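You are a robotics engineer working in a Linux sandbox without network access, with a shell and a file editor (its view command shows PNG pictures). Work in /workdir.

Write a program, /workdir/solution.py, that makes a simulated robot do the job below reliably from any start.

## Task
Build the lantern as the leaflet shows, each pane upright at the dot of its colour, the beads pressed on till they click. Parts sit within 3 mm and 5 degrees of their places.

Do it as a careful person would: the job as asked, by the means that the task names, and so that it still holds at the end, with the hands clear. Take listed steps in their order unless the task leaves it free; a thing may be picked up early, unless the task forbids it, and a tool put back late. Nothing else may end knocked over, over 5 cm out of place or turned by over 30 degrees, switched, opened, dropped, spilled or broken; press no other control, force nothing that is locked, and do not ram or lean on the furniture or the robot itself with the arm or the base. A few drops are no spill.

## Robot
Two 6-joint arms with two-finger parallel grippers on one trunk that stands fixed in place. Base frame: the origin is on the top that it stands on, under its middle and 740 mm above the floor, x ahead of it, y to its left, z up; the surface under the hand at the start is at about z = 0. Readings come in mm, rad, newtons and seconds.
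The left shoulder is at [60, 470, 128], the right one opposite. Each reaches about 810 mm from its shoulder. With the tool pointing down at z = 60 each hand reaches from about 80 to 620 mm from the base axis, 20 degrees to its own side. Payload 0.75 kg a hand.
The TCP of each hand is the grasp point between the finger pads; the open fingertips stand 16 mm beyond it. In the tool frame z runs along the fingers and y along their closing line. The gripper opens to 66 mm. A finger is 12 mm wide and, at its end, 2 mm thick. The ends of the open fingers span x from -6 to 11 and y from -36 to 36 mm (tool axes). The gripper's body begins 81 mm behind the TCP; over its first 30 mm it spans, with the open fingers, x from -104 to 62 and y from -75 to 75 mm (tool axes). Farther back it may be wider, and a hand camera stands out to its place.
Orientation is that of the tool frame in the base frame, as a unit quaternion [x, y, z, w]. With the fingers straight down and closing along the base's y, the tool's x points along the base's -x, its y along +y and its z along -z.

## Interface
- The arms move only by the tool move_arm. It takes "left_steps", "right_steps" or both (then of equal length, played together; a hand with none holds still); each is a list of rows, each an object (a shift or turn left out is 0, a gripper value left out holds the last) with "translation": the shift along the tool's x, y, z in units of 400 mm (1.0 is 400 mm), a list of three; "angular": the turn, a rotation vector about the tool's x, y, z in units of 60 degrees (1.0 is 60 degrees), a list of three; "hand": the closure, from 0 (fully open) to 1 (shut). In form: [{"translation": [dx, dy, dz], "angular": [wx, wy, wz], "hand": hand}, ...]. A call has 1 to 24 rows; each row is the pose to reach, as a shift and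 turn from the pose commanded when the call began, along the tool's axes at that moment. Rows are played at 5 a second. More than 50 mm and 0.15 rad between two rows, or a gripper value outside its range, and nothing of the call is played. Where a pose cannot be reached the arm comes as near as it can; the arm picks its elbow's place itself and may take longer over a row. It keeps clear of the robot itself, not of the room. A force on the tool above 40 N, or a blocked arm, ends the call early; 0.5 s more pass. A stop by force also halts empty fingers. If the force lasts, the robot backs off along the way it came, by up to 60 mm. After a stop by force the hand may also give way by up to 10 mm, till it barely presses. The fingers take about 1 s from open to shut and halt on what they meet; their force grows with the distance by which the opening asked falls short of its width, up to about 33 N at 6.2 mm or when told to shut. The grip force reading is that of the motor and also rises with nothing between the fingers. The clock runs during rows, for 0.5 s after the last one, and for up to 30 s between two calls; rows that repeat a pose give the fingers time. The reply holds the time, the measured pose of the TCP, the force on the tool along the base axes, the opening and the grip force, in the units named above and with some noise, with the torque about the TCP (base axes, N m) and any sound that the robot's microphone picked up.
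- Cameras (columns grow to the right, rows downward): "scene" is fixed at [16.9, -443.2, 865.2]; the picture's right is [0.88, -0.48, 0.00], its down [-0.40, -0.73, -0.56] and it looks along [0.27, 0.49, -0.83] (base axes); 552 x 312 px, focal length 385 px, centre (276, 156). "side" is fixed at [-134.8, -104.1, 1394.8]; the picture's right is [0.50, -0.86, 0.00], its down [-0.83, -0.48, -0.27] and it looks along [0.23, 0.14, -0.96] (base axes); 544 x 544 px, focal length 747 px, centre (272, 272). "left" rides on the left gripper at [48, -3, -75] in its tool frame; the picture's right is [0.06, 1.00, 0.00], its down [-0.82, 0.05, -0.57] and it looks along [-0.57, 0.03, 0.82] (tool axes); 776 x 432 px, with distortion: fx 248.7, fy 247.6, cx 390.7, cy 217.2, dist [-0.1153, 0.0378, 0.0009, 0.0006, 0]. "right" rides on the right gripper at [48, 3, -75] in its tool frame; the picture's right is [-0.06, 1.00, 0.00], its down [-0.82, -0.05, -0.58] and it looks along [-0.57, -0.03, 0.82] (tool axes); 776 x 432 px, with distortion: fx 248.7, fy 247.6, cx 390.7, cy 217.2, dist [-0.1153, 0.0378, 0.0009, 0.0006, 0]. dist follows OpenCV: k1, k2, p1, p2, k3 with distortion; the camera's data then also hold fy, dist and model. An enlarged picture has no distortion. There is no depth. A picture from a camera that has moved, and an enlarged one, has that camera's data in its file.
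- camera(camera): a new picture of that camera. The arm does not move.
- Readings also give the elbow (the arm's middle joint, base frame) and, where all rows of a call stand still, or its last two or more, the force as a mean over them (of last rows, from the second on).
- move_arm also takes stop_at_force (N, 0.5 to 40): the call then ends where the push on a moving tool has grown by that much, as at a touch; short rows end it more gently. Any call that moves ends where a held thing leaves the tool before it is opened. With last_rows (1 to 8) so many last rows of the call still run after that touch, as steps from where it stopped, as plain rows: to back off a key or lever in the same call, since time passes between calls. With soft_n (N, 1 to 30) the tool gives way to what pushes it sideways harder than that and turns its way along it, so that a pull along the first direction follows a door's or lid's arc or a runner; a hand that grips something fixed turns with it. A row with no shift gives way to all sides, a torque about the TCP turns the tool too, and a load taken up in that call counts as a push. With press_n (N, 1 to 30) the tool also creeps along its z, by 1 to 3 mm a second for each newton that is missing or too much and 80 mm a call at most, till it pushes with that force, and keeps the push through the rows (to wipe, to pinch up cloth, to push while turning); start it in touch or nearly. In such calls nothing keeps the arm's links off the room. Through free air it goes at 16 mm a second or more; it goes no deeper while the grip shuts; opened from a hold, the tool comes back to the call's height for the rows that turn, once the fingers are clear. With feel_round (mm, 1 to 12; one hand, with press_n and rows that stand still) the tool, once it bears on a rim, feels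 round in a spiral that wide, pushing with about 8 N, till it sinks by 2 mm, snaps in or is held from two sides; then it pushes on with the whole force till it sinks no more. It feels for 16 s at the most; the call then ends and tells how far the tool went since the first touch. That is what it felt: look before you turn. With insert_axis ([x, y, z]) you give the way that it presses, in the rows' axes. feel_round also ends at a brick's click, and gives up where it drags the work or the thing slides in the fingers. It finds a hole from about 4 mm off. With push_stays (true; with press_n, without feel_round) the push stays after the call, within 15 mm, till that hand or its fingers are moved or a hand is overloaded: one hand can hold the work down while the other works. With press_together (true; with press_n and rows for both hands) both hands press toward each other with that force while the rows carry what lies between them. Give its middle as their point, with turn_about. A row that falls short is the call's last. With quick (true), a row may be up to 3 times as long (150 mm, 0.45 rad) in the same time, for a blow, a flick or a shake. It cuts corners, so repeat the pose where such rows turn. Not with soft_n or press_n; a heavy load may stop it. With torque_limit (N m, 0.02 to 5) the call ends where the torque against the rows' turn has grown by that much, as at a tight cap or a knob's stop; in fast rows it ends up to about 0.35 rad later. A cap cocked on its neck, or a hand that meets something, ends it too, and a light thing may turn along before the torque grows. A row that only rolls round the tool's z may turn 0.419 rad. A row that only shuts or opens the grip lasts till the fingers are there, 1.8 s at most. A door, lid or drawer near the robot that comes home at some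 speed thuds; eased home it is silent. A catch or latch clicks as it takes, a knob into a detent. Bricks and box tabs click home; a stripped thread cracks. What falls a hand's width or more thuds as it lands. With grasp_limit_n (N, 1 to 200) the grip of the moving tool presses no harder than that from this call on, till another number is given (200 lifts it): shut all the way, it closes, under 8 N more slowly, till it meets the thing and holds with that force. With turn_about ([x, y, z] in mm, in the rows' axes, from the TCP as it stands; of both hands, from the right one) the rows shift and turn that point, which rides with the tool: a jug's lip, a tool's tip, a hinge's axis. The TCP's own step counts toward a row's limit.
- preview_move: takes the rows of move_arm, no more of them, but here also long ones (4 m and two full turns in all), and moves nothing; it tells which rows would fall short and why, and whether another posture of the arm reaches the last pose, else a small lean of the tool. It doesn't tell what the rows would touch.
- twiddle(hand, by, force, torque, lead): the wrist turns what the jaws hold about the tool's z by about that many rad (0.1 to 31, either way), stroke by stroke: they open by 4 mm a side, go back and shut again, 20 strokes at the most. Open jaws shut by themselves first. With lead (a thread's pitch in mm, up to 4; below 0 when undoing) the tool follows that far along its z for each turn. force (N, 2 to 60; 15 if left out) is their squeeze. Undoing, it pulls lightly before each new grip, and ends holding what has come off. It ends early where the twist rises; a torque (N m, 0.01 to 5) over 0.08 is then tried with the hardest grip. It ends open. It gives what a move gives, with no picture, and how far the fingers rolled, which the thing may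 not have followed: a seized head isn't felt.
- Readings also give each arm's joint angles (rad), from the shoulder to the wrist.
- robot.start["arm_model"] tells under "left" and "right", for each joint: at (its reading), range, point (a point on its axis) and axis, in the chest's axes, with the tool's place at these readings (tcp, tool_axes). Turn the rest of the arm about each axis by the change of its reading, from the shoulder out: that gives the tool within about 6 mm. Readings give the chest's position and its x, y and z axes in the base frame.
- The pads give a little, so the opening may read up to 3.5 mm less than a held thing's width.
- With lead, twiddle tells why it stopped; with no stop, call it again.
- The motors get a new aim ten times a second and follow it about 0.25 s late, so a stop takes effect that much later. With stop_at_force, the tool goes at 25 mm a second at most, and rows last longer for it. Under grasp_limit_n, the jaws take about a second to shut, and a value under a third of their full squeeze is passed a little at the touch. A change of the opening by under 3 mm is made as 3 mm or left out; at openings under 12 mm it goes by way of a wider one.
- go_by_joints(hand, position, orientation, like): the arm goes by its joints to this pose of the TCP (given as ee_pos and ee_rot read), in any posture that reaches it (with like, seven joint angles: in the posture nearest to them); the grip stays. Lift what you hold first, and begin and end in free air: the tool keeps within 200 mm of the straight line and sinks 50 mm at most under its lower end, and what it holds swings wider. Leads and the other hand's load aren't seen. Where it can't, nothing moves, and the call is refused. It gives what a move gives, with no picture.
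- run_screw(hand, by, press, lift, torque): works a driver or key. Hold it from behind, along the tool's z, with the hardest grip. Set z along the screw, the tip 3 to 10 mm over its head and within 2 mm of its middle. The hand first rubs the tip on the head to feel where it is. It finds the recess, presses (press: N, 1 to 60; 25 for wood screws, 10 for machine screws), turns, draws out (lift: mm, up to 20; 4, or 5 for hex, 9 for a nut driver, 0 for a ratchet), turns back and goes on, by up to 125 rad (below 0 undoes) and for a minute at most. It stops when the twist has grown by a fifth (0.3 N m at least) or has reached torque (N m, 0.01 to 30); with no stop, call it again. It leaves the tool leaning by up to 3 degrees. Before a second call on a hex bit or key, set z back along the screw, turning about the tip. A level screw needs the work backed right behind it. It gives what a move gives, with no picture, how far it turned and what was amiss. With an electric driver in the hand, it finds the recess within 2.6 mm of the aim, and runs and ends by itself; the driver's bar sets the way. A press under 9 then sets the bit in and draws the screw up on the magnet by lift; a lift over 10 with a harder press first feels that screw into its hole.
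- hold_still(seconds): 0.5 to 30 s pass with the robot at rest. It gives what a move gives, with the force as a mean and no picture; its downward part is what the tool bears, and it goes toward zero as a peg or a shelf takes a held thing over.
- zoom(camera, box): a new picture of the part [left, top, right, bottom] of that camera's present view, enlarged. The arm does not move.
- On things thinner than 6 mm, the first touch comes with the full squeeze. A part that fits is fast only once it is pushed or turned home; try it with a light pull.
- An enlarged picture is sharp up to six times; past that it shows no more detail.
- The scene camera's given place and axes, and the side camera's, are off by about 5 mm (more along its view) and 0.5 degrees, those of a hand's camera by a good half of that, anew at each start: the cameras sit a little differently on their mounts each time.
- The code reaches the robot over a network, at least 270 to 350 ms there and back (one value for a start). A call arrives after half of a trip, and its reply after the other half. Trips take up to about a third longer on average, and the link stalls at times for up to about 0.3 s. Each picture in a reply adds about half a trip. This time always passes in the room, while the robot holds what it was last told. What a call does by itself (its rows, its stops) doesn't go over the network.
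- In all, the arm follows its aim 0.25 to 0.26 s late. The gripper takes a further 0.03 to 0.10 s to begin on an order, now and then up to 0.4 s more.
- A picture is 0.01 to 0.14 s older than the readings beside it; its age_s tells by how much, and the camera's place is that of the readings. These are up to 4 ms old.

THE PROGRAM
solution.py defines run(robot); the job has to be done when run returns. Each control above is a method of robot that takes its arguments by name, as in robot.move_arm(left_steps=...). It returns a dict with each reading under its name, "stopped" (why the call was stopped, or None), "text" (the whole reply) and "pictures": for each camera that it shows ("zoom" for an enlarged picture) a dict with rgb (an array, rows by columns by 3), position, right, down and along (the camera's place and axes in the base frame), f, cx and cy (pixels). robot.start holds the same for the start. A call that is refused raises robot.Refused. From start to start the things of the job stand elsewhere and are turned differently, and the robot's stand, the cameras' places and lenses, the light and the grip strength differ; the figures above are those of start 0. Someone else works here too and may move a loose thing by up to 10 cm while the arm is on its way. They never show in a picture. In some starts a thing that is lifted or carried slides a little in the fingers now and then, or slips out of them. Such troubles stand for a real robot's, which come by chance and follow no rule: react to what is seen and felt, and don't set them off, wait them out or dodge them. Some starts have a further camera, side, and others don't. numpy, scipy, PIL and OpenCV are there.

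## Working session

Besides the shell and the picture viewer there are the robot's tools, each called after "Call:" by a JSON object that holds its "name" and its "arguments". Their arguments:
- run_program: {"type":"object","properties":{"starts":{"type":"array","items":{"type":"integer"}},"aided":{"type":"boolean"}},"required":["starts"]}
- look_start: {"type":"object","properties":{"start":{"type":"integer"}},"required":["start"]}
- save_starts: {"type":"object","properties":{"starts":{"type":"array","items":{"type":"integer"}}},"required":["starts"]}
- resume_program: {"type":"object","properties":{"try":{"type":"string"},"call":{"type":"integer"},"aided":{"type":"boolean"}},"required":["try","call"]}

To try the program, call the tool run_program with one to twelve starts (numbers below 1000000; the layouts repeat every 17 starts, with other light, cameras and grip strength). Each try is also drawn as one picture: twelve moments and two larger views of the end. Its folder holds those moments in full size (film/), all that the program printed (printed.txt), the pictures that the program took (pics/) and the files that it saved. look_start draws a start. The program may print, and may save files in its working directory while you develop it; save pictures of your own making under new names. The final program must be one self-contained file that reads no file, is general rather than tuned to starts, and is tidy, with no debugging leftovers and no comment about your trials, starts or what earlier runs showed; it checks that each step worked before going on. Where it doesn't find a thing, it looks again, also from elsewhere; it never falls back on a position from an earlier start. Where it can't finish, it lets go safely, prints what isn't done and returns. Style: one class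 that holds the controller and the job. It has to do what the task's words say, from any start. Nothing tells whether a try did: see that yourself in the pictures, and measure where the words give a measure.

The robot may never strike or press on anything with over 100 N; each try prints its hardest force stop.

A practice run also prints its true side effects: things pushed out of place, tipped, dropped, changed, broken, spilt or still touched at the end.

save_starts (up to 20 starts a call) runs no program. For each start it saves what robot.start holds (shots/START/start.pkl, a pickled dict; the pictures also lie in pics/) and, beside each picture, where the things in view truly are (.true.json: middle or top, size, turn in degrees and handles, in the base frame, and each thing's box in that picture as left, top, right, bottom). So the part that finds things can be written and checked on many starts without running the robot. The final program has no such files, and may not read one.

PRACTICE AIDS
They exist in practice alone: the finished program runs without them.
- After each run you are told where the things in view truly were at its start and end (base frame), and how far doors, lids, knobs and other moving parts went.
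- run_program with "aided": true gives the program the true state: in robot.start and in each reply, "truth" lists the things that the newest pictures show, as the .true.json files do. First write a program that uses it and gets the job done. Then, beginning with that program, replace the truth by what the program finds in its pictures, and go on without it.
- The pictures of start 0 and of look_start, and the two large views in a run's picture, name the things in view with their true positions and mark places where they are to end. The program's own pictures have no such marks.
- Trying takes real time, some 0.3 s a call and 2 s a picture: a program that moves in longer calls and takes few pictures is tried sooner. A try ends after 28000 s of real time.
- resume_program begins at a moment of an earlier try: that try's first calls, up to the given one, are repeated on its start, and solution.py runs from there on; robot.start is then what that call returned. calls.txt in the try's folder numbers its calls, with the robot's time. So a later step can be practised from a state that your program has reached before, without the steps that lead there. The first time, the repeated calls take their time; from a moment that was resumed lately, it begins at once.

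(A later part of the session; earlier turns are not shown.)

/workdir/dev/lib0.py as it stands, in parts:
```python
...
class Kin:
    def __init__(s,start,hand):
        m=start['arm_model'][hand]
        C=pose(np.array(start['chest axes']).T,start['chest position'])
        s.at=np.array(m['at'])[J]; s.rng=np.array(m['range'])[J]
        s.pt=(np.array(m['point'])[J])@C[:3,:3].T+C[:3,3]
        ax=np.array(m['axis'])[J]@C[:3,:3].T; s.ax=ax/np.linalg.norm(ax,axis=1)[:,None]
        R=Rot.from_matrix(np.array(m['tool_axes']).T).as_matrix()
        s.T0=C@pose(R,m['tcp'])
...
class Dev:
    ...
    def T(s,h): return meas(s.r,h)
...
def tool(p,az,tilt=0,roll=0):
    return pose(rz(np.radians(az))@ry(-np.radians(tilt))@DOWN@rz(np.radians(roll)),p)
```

View /workdir/m1.png

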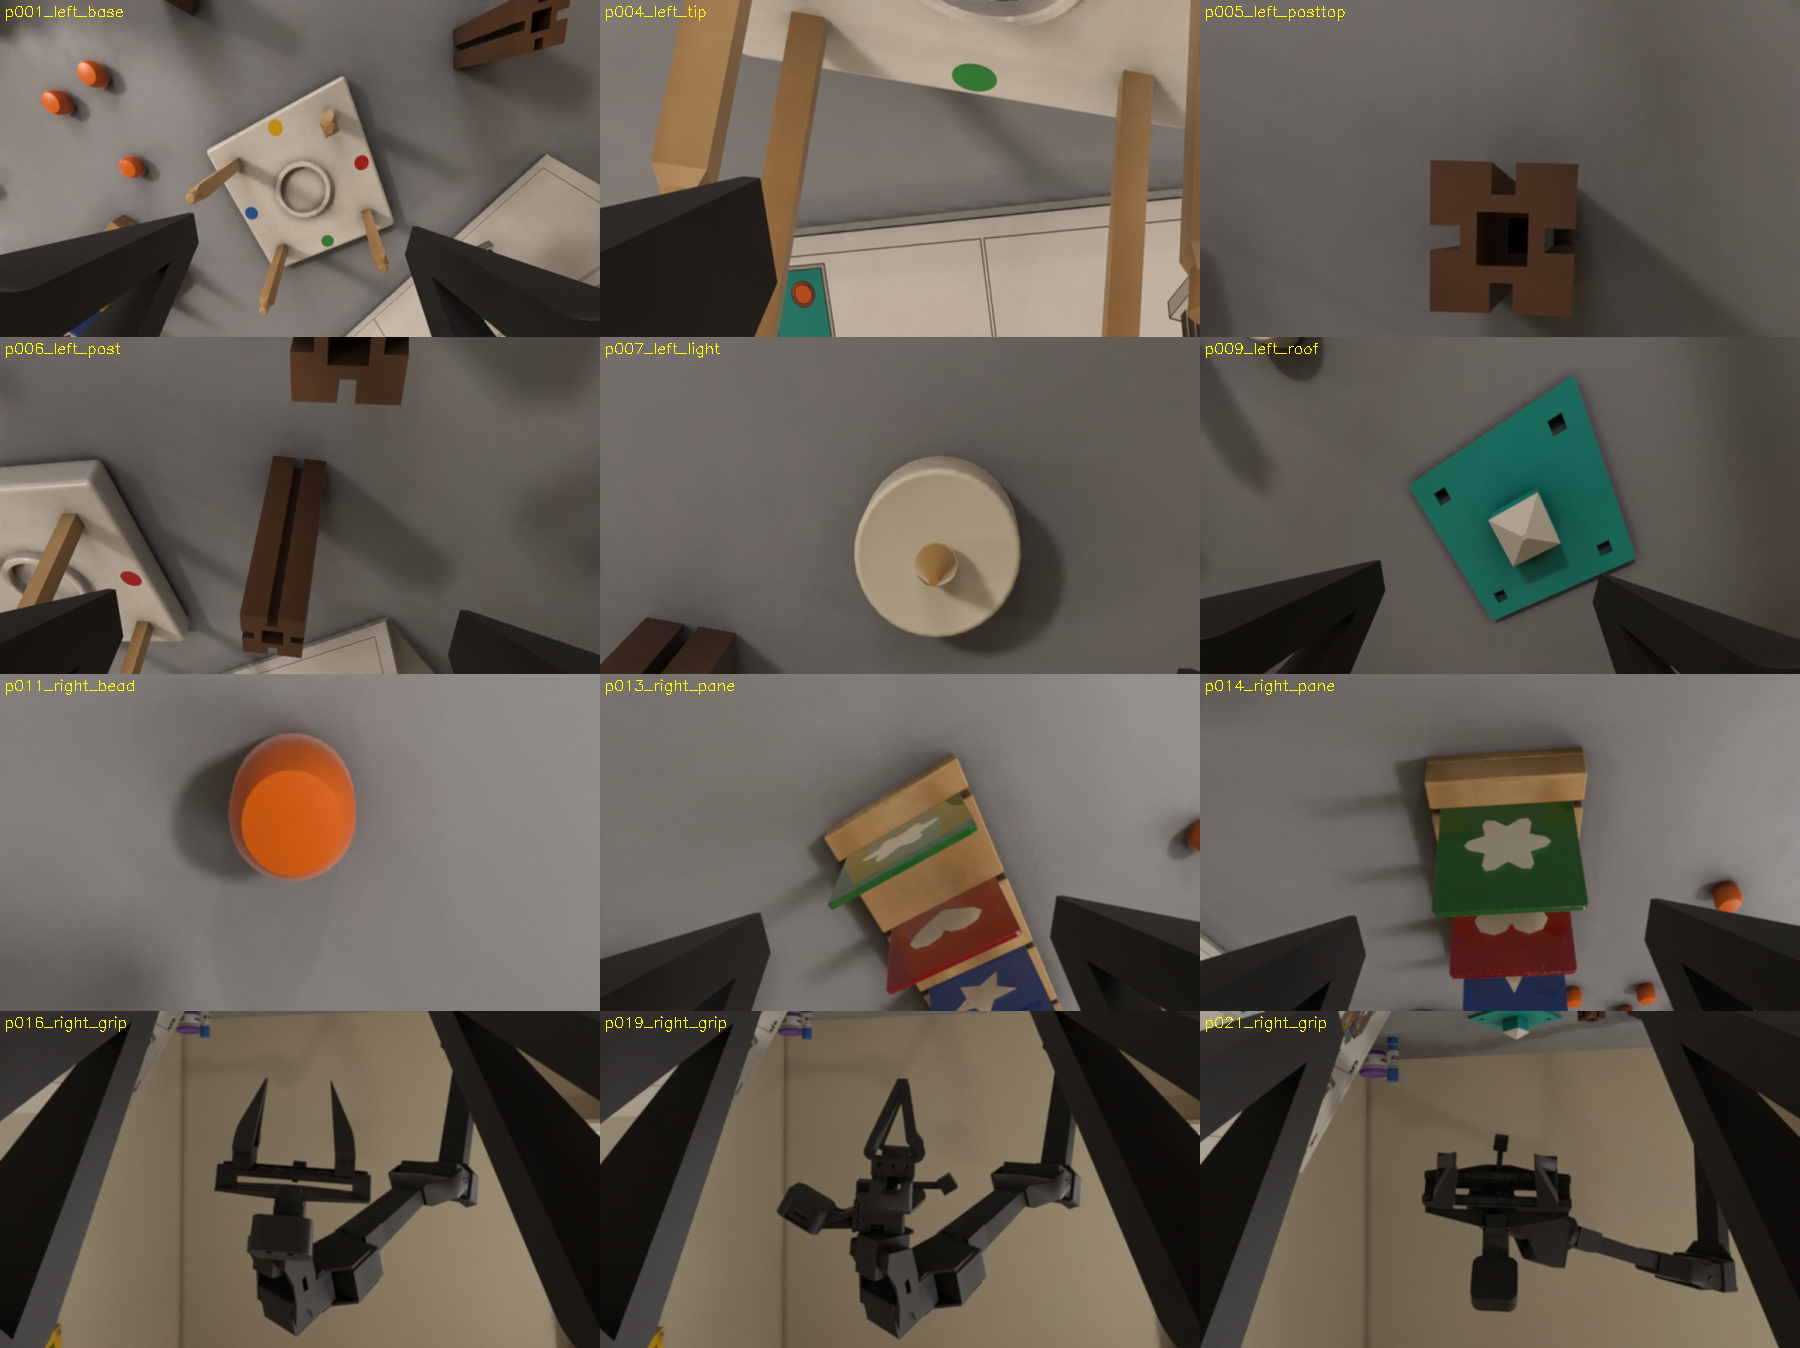

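```bash
mkdir -p /workdir/src && cd /workdir/src && cat > a_head.py <<'E'
"""Builds the lantern of the leaflet with two arms.

Lengths are in mm and angles in rad. Poses are 4 x 4 matrices in a frame that lies on the table
and nearly matches the robot's base frame. A thing's own frame is at the middle of its foot.
"""
import itertools
from types import SimpleNamespace

import cv2
import numpy as np
from scipy.ndimage import gaussian_filter1d
from scipy.optimize import least_squares
from scipy.spatial.transform import Rotation

HANDS = ("left", "right")
OTHER = {"left": "right", "right": "left"}
X, Y, Z = 0, 1, 2
DEG = np.pi / 180
QUARTER = np.pi / 2
CORNERS = ((1, 1), (-1, 1), (-1, -1), (1, -1))


# ---------------------------------------------------------------- poses

def shift(x=0.0, y=0.0, z=0.0):
    """The pose (or poses, for arrays) of a plain shift."""
    by = np.stack(np.broadcast_arrays(x, y, z), axis=-1)
    pose = np.tile(np.eye(4), by.shape[:-1] + (1, 1))
    pose[..., :3, 3] = by
    return pose


def turn(axis, angle):
    """The pose (or poses, for an array) of a turn about X, Y or Z."""
    pose = np.tile(np.eye(4), np.shape(angle) + (1, 1))
    i, j = (axis + 1) % 3, (axis + 2) % 3
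    pose[..., i, i] = pose[..., j, j] = np.cos(angle)
    pose[..., j, i] = np.sin(angle)
    pose[..., i, j] = -np.sin(angle)
    return pose


def frame(axes, origin):
    """The pose with these three axes, made square, at this origin."""
    pose = shift(*origin)
    pose[:3, :3] = Rotation.from_matrix(np.transpose(axes)).as_matrix()
    return pose


def twist(six):
    """The pose of a shift and a rotation vector."""
    pose = shift(*six[:3])
    pose[:3, :3] = Rotation.from_rotvec(six[3:]).as_matrix()
    return pose


def untwist(pose):
    return np.r_[pose[:3, 3], Rotation.from_matrix(pose[:3, :3]).as_rotvec()]


def inv(pose):
    return np.linalg.inv(pose)


def apply(pose, points):
    """Points carried by a pose, or by each of several poses."""
    moved = np.atleast_2d(points) @ np.swapaxes(pose[..., :3, :3], -1, -2) + pose[..., None, :3, 3]
    return moved[..., 0, :] if np.ndim(points) == 1 else moved


def unit(vectors):
    return vectors / (np.linalg.norm(vectors, axis=-1, keepdims=True) + 1e-12)


def wrap(angle):
    return (angle + np.pi) % (2 * np.pi) - np.pi


# ---------------------------------------------------------------- arms
# An arm's six angles: bearing, rise of the upper arm, bend of the elbow, roll of the forearm,
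# pitch of the wrist and roll of the tool. The elbow is kept up and the wrist pitched down.

def arm_frames(arm, angles):
    """The frames of the upper arm, the forearm and the tool."""
    a = np.moveaxis(np.asarray(angles, float), -1, 0)
    upper = arm.root @ turn(Z, a[0]) @ turn(Y, -a[1])
    fore = upper @ shift(arm.links[0]) @ turn(Y, -a[2])
    wrist = fore @ shift(arm.links[1]) @ turn(X, a[3]) @ turn(Y, a[4]) @ turn(X, a[5])
    return upper, fore, wrist @ shift(arm.links[2]) @ turn(Y, QUARTER)


def tool_pose(arm, angles):
    return arm_frames(arm, angles)[2]


def arm_angles(arm, poses):
    """The angles that give these tool poses; NaN where they are too far away."""
    first, second, third = arm.links
    wrist = inv(arm.root) @ poses @ turn(Y, -QUARTER) @ shift(-third)
    x, y, z = np.moveaxis(wrist[..., :3, 3], -1, 0)
    with np.errstate(invalid="ignore"):
        bend = -np.arccos((x * x + y * y + z * z - first ** 2 - second ** 2) / (2 * first * second))
    bearing = np.arctan2(y, x)
    rise = np.arctan2(z, np.hypot(x, y)) - np.arctan2(second * np.sin(bend), first + second * np.cos(bend))
    rest = turn(Y, rise + bend) @ turn(Z, -bearing) @ wrist
    return np.stack([bearing, rise, bend, np.arctan2(rest[..., 1, 0], -rest[..., 2, 0]),
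                     np.arccos(np.clip(rest[..., 0, 0], -1, 1)),
                     np.arctan2(rest[..., 0, 1], rest[..., 0, 2])], axis=-1)


def nominal_arm(start, hand):
    """Shoulder, link lengths and ranges from the robot's own model."""
    model = start["arm_model"][hand]
    chest = frame(start["chest axes"], start["chest position"])
    joints = [0, 1, 3, 4, 5, 6]
    shoulder, elbow, wrist, tcp = apply(chest, np.array([model["point"][i] for i in (1, 3, 5)] + [model["tcp"]]))
    arm = SimpleNamespace(root=shift(*shoulder),
                          links=np.linalg.norm([elbow - shoulder, wrist - elbow, tcp - wrist], axis=1))
    angles = arm_angles(arm, chest @ frame(model["tool_axes"], model["tcp"]))
    back = inv(tool_pose(arm, angles))
    axes = np.array([untwist(tool_pose(arm, angles + 0.1 * step) @ back)[3:] for step in np.eye(6)])
    signs = np.sign(np.sum(axes * (np.array(model["axis"])[joints] @ chest[:3, :3].T), axis=1))
    spans = np.array(model["range"])[joints] - np.array(model["at"])[joints, None]
    arm.low, arm.high = np.sort(angles[:, None] + signs[:, None] * spans, axis=1).T
    return arm
E
cat > /tmp/t.py <<'E'
import sys,pickle; sys.path.insert(0,'/workdir/src')
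from a_head import *
np.set_printoptions(precision=3,suppress=True,linewidth=200)
for s in (0,3,10):
    st=pickle.load(open(f'/workdir/shots/{s}/start.pkl','rb'))
    for h in HANDS:
        a=nominal_arm(st,h); T=shift(*st[h+'_ee_pos']); T[:3,:3]=Rotation.from_quat(st[h+'_ee_rot']).as_matrix()
        q=arm_angles(a,T); print(s,h,a.root[:3,3],a.links,a.low,a.high,q,st[h+'_joint angles'],np.abs(tool_pose(a,q)-T).max())
    print(st['chest axes'],st['chest position'])
q=np.random.uniform([-1,.3,-2,-2,.2,-3],[1,1.5,-.3,2,2,3],(1000,6)); d=np.abs(arm_angles(a,tool_pose(a,q))-q).max(1); print(np.mean(d<1e-6))
E
python3 /tmp/t.py; cat /workdir/runs/008_start0/solution.py | head -60; head -20 /workdir/runs/004_start0/calls.txt; ls /workdir/runs/004_start0/pics | head
```

```text
0 left [ 60.094 469.988 128.2  ] [305.857 300.002 199.757] [-3.055  0.153 -2.911 -3.054 -1.833 -3.055] [3.054 3.19  0.161 3.055 2.199 3.053] [-0.926  0.986 -0.871 -0.     1.709 -0.922] [0.925, 0.389, 0.0, 1.066, 0.0, 1.71, 0.92] 1.1368683772161603e-13
0 right [  59.906 -470.012  128.2  ] [305.845 300.051 199.747] [-3.054  0.153 -2.911 -3.055 -1.833 -3.054] [3.054 3.19  0.161 3.054 2.199 3.055] [ 0.882  1.227 -1.129 -0.001  1.692  0.878] [0.881, 0.147, 0.0, 1.325, 0.0, 1.691, 0.876] 8.526512829121202e-14
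[[1.0, -0.0002, 0.0], [0.0002, 1.0, 0.0], [0.0, 0.0, 1.0]] [-0.0, -0.0, 128.2]
3 left [ 60.094 469.988 128.   ] [305.869 300.047 199.749] [-3.055  0.154 -2.912 -3.054 -1.833 -3.055] [3.054 3.191 0.16  3.055 2.198 3.054] [-1.102  0.79  -0.546  0.     1.836 -1.093] [1.101, 0.585, 0.0, 0.744, 0.002, 1.836, 1.093] 1.1368683772161603e-13
3 right [  59.906 -470.012  128.   ] [305.849 299.984 199.733] [-3.054  0.153 -2.911 -3.055 -1.833 -3.053] [3.054 3.19  0.161 3.054 2.199 3.055] [ 0.672  1.408 -1.439 -0.002  1.557  0.674] [0.672, -0.033, 0.0, 1.635, -0.002, 1.559, 0.672] 1.1102230246251565e-16
[[1.0, -0.0002, 0.0], [0.0002, 1.0, 0.0], [0.0, 0.0, 1.0]] [-0.0, 0.0, 128.0]
10 left [ 59.8 470.  128. ] [305.917 299.999 199.726] [-3.054  0.154 -2.911 -3.054 -1.834 -3.055] [3.054 3.19  0.161 3.055 2.198 3.054] [-0.617  1.649 -1.326 -0.     1.908 -0.617] [0.618, -0.274, 0.0, 1.52, 0.0, 1.909, 0.616] 5.684341886080802e-14
10 right [  59.8 -470.   128. ] [305.853 299.964 199.84 ] [-3.054  0.153 -2.911 -3.054 -1.833 -3.053] [3.054 3.19  0.161 3.054 2.199 3.055] [ 0.001  1.438 -1.537 -0.002  1.492  0.001] [0.0, -0.065, 0.0, 1.735, -0.002, 1.492, 0.0] 2.842170943040401e-14
[[1.0, 0.0, 0.0], [0.0, 1.0, 0.0], [0.0, 0.0, 1.0]] [-0.2, 0.0, 128.0]
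1.0
import sys; sys.path.insert(0,'/workdir/dev')
from lib0 import *
np.set_printoptions(precision=1,suppress=True,linewidth=200,floatmode='fixed')
def run(robot):
    d=Dev(robot); h='left'; k=d.kin[h]
    d.line('right',tool([330,-470,300],0))
    T0=tool([330,100,230],-54,20)
    d.line(h,T0,hold=2)
    A=rz(np.radians(-54))
    def show(tag):
        r=d.r; print(tag,r['time'],(d.T(h)[:3,3]-T0[:3,3])@A,logr(d.T(h)[:3,:3]@T0[:3,:3].T)@A*1000,np.array(r.get(h+'_mean force',r[h+'_wrist_force']))@A,np.array(r[h+'_torque'])@A*100,r['stopped'])
    def at(r=0,t=0,z=0): T=T0.copy(); T[:3,3]+=A@[r,t,z]; return T
    d.rows(h,[at(s*(-1)**i,s*(-1)**i,s*(-1)**(i//2)) for i,s in enumerate(np.r_[np.linspace(8,1,20),0,0])]); show('dith')
    for i in range(12): d.rows(h,[T0]*4); show('zero4')
    for i in range(4): d.r=robot.hold_still(seconds=1); show('hold')
    for i in range(4): d.rows(h,[T0]*24); show('zero24')
    for i in range(8): d.rows(h,[at(z=20),at(z=20),at(z=20),at(z=10),T0,T0,T0]); show('down')
    for i in range(8): d.rows(h,[at(z=20),at(z=20)]+[at(z=z) for z in np.linspace(20,0,20)]+[T0]); show('slowdown')
    for i in range(8):
        d.rows(h,[at(z=20),at(z=20)]); d.rows(h,[T0],stop_at_force=30); show('saf')
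    for i in range(16): d.rows(h,[at(z=-i-1)]); show('step %d'%(-i-1))
    for i in range(4):
        d.rows(h,[at(z=20),at(z=20)]); d.rows(h,[at(z=10),T0],soft_n=10); show('soft')
    d.rows(h,[at(z=40)]*2)
    for i in range(4): d.rows(h,[at(z=40)]*3,press_n=2,insert_axis=[float(x) for x in T0[:3,:3].T@[0,0,-1]]); show('press'); print(d.r['text'][-300:] if i==0 else '')
1 1.9 s move_arm
2 3.0 s move_arm
3 5.4 s move_arm
4 6.9 s move_arm
5 7.2 s zoom
6 8.5 s move_arm
7 10.1 s move_arm
8 11.6 s move_arm
9 12.0 s zoom
10 13.2 s move_arm
11 15.4 s move_arm
12 16.9 s move_arm
13 17.2 s zoom
14 17.8 s zoom
15 19.1 s move_arm
16 21.6 s move_arm
17 23.1 s move_arm
18 23.4 s zoom
19 24.7 s move_arm
20 26.9 s move_arm
000_left.json
000_left.png
000_right.json
000_right.png
000_scene.json
000_scene.png
000_side.json
000_side.png
006_zoom.json
006_zoom.png
```

```bash
cd /workdir && cat > dev/collect.py <<'E'
import sys,os,pickle,time; sys.path.insert(0,'/workdir/src')
from a_head import *
def reading(r,h):
    T=shift(*r[h+'_ee_pos']); T[:3,:3]=Rotation.from_quat(r[h+'_ee_rot']).as_matrix(); return T
def campose(p): return frame([p['right'],p['down'],p['along']],p['position'])
class D:
    def __init__(s,robot):
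        s.robot=robot; s.r=robot.start; s.arm={h:nominal_arm(s.r,h) for h in HANDS}
        s.cmd={h:reading(s.r,h) for h in HANDS}; s.he={h:inv(s.cmd[h])@campose(s.r['pictures'][h]) for h in HANDS}
        s.info={c:{k:v for k,v in p.items() if k!='rgb'}|dict(shape=p['rgb'].shape) for c,p in s.r['pictures'].items()}
        s.log=[]; s.n=0; s.moves=[]
    def rows(s,h,Ts,hand=None,**k):
        for i in range(0,len(Ts),24):
            rows=[]
            for T in Ts[i:i+24]:
                v=untwist(inv(s.cmd[h])@T); rows.append(dict(translation=(v[:3]/400).tolist(),angular=(v[3:]/(np.pi/3)).tolist()))
                if hand is not None: rows[-1]['hand']=hand
            s.r=s.robot.move_arm(**{h+'_steps':rows},**k); s.cmd[h]=T.copy()
            s.moves.append((h,T.copy(),len(rows),{k:v for k,v in s.r.items() if k not in('pictures','text','truth')}))
            if s.r['stopped']: print('STOP',s.r['stopped'])
    def q(s,h): return arm_angles(s.arm[h],s.cmd[h])
    def go(s,h,q,**k):
        a=s.arm[h]; q0=s.q(h)
        for n in range(1,100):
            T=tool_pose(a,np.linspace(q0,q,n+1)); d=np.array([untwist(x) for x in inv(T[:-1])@T[1:]])
            if np.linalg.norm(d[:,:3],axis=1).max()<48 and np.linalg.norm(d[:,3:],axis=1).max()<.145: break
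        s.rows(h,list(T[1:])+[T[-1]],**k)
    def views(s,h,P,dists,els,rolls,zmin=270):
        a=s.arm[h]; az,el,d,ro=[x.ravel() for x in np.meshgrid(np.arange(0,360,15)*DEG,np.array(els)*DEG,dists,np.array(rolls)*DEG)]
        T=shift(*P)@turn(Z,az)@turn(Y,QUARTER+el)@shift(z=-d)@turn(Z,ro)@turn(Y,22*DEG)@shift(*-s.he[h][:3,3])
        q=arm_angles(a,T)
        ok=np.all((q>a.low+.15)&(q<a.high-.15),1)&(q[:,4]>.3)&(abs(q[:,3])<1.5)&(q[:,2]<-.25)
        low=apply(T,np.array([[0,0,16],[-104,0,-85],[62,0,-70],[0,75,-81],[0,-75,-81.],[0,0,-200]]))
        ok&=(low[...,2].min(1)>np.where(low[...,0].max(1)>450,290,zmin))&((np.hypot(low[...,0],low[...,1]).min(1)>130)|(low[...,0].min(1)>100))&(low[...,0].min(1)>-50)
        return q[ok]
    def pic(s,c,tag,P=None,r=None,box=None):
        i=s.info[c]; H,W=i['shape'][:2]
        if P is not None:
            T=reading(s.r,c)@s.he[c] if c in HANDS else campose(i); x=apply(inv(T),np.array(P,float))
            u=i['f']*x[:2]/x[2]+[i['cx'],i['cy']]; hh=np.clip(i['f']*r/x[2],H/12,H/2); hw=hh*W/H; u=np.clip(u,[hw,hh],[W-hw,H-hh]); box=[u[0]-hw,u[1]-hh,u[0]+hw,u[1]+hh]
        r=s.robot.camera(camera=c) if box is None else s.robot.zoom(camera=c,box=[float(b) for b in box])
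        p=dict(r['pictures'][c if box is None else 'zoom']); rgb=p.pop('rgb'); s.n+=1
        name=f'p{s.n:03d}_{c}_{tag}.png'; cv2.imwrite(name,rgb[...,::-1])
        s.log.append(dict(name=name,cam=c,tag=tag,p=p,truth=r.get('truth'),read={h:reading(s.r,h) for h in HANDS},gap={h:s.r[h+'_finger_gap'] for h in HANDS}))
        return r.get('truth') or []
    def park(s,h):
        y=470 if h=='left' else -470
        s.go(h,arm_angles(s.arm[h],shift(280,y,330)@turn(Y,np.pi)))
    def save(s):
        st={k:v for k,v in s.robot.start.items() if k!='pictures'}
        pickle.dump(dict(start=st,info=s.info,he=s.he,log=s.log,moves=s.moves),open('log.pkl','wb'))
def spread(q,n,rng):
    out=[q[rng.integers(len(q))]]
    for _ in range(n-1): out.append(q[np.argmax(np.min([np.linalg.norm((q-o)*[2,1.5,1.5,1,1,.5],axis=1) for o in out],0))])
    return sorted(out,key=lambda x:x[5])
def run(robot):
    d=D(robot); rng=np.random.default_rng(0); t0=time.time()
    for h in HANDS:
        d.go(h,arm_angles(d.arm[h],shift(z=320-d.cmd[h][2,3])@d.cmd[h]) if np.isfinite(arm_angles(d.arm[h],shift(z=320-d.cmd[h][2,3])@d.cmd[h])).all() else d.q(h)+[0,.3,0,0,0,0]); d.park(h)
    tr=d.pic('scene','wide'); get=lambda n:[t for t in tr if t['name']==n]
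    H,W=d.info['scene']['shape'][:2]
    d.pic('scene','full',box=[0,0,W,H])
    d.pic('scene','mid',[250,0,0],330)
    B=get('lantern base')[0]['centre'][:2]
    d.pic('scene','base',B+[40],130)
    for h in HANDS:
        sg=1 if h=='left' else -1
        for q in spread(d.views(h,B+[45],[300,360,430],[40,55,70,82],[-70,-35,0,35,70],200),7,rng):
            d.go(h,q); t=d.pic(h,'cal',B+[45],140)
            b=[x for x in t if x['name']=='lantern base']
            if b: B=b[0]['centre'][:2]
        for x,y,az in((330,380,-20),(300,120,-60)):
            d.go(h,arm_angles(d.arm[h],shift(x,sg*y,360)@turn(Z,sg*az*DEG)@turn(Y,np.pi+25*DEG)@np.eye(4))); d.pic(h,'survey')
        for name,z,r in ((('grooved post',45,75),('lantern roof',10,105),('battery tea light',10,50)) if h=='left' else (('cap bead',9,40),('slotted block',45,125))):
            t=min(get(name),key=lambda t:np.linalg.norm(t['centre']-d.arm[h].root[:3,3]),default=None)
            if t is None: continue
            P=t['centre'][:2]+[z]; q=d.views(h,P,[260,320,400],[45,60],[0],170)
            if len(q):
                mid=d.q(h); d.go(h,q[np.argmin(np.linalg.norm(q-mid,axis=1))]); d.pic(h,name.split()[-1],P,r)
        d.go(h,arm_angles(d.arm[h],shift(300,sg*300,380)@turn(Y,np.pi))); d.park(h)
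    print('pictures',time.time()-t0); t0=time.time()
    if int(os.getcwd().split('start')[-1])%4==0:
        h='right'; d.moves.append('fine')
        T0=shift(250,-20,215)@turn(Z,60*DEG)@turn(Y,np.pi-15*DEG); q0=arm_angles(d.arm[h],T0); d.go(h,q0)
        for i in range(40):
            d.rows(h,[tool_pose(d.arm[h],q0+rng.normal(size=6)*[.002,.003,.003,.004,.004,.004]*(1 if i<25 else 3))])
            for k in range(3): d.rows(h,[d.cmd[h]]*(1,5,15)[k])
        print('fine',time.time()-t0,d.r['time'])
    d.save()
E
cat > solution.py <<'E'
import sys; sys.path.insert(0,'/workdir/dev')
from collect import run
E
python3 - <<'E'
import sys; sys.path.insert(0,'/workdir/dev')
from collect import *
class R: start=pickle.load(open('/workdir/shots/4/start.pkl','rb'))
d=D(R)
for h,sg in(('left',1),('right',-1)):
    for B in([95,269],[467,-24],[225,78]): print(len(d.views(h,B+[45],[300,360,430],[40,55,70,82],[-70,-35,0,35,70],200)))
    for x,y,az in((330,380,-20),(300,120,-60)):
        T=shift(x,sg*y,360)@turn(Z,sg*az*DEG)@turn(Y,np.pi+25*DEG); print(arm_angles(d.arm[h],T).round(2),(T@d.he[h])[:3,2].round(2))
q=d.views('left',[300,0,45],[300],[55],[0],200); T=tool_pose(d.arm['left'],q)@d.he['left']; print(apply(inv(T),np.array([300,0,45.])).round(0)[:3],tool_pose(d.arm['left'],q)[0].round(2))
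E
```

```text
544
105
458
[-0.33  1.26 -0.84  0.01  2.43  0.03] [ 0.18 -0.03 -0.98]
[-0.98   nan   nan   nan   nan   nan] [ 0.12 -0.13 -0.98]
13
131
145
[ 0.33  1.25 -0.83 -0.01  2.43 -0.03] [ 0.18  0.03 -0.98]
[0.98  nan  nan  nan  nan  nan] [ 0.12  0.13 -0.98]
[[ -7. -68. 292.]
 [ -7. -68. 292.]
 [ -7. -68. 292.]] [[-9.7000e-01 -0.0000e+00  2.2000e-01  1.9095e+02]
 [-0.0000e+00  1.0000e+00 -0.0000e+00  1.6300e+00]
 [-2.2000e-01 -0.0000e+00 -9.7000e-01  2.2865e+02]
 [ 0.0000e+00  0.0000e+00  0.0000e+00  1.0000e+00]]
```

```bash
cd /workdir && python3 - <<'E'
s=open('dev/collect.py').read()
s=s.replace("for x,y,az in((330,380,-20),(300,120,-60)):","for x,y,az in((360,400,-15),(300,110,-55)):")
s=s.replace("shift(x,sg*y,360)@turn(Z,sg*az*DEG)@turn(Y,np.pi+25*DEG)@np.eye(4)","shift(x,sg*y,350)@turn(Z,sg*az*DEG)@turn(Y,np.pi-42*DEG)@turn(Z,sg*160*DEG)")
open('dev/collect.py','w').write(s)
import sys; sys.path.insert(0,'/workdir/dev')
from collect import *
class R: start=pickle.load(open('/workdir/shots/4/start.pkl','rb'))
d=D(R)
for h,sg in(('left',1),('right',-1)):
    for x,y,az in((360,400,-15),(300,110,-55)):
        T=shift(x,sg*y,350)@turn(Z,sg*az*DEG)@turn(Y,np.pi-42*DEG)@turn(Z,sg*160*DEG); print(arm_angles(d.arm[h],T).round(2),(T@d.he[h])[:3,2].round(2))
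    print(arm_angles(d.arm[h],shift(300,sg*300,380)@turn(Y,np.pi)),arm_angles(d.arm[h],shift(280,sg*470,330)@turn(Y,np.pi)))
E
```

```text
[-0.2   1.95 -1.66 -0.04  1.13  2.85] [ 0.09 -0.26 -0.96]
[-0.99  1.55 -1.33  0.03  1.06  2.76] [-0.1  -0.26 -0.96]
[-6.16089775e-01  1.46360418e+00 -9.48678521e-01  4.06547279e-17
  2.08572199e+00 -6.16089775e-01] [ 9.64529326e-04  1.77555722e+00 -1.42730682e+00 -6.28321144e-20
  1.91904673e+00  9.64529326e-04]
[ 0.21  1.95 -1.66  0.04  1.13 -2.85] [ 0.09  0.26 -0.96]
[ 0.99  1.55 -1.33 -0.03  1.06 -2.75] [-0.1   0.26 -0.96]
[ 6.16896669e-01  1.46256984e+00 -9.48022929e-01 -4.06923285e-17
  2.08534323e+00  6.16896669e-01] [ 9.63619613e-04  1.77519750e+00 -1.42748053e+00 -6.27607077e-20
  1.91851330e+00  9.63619613e-04]
```

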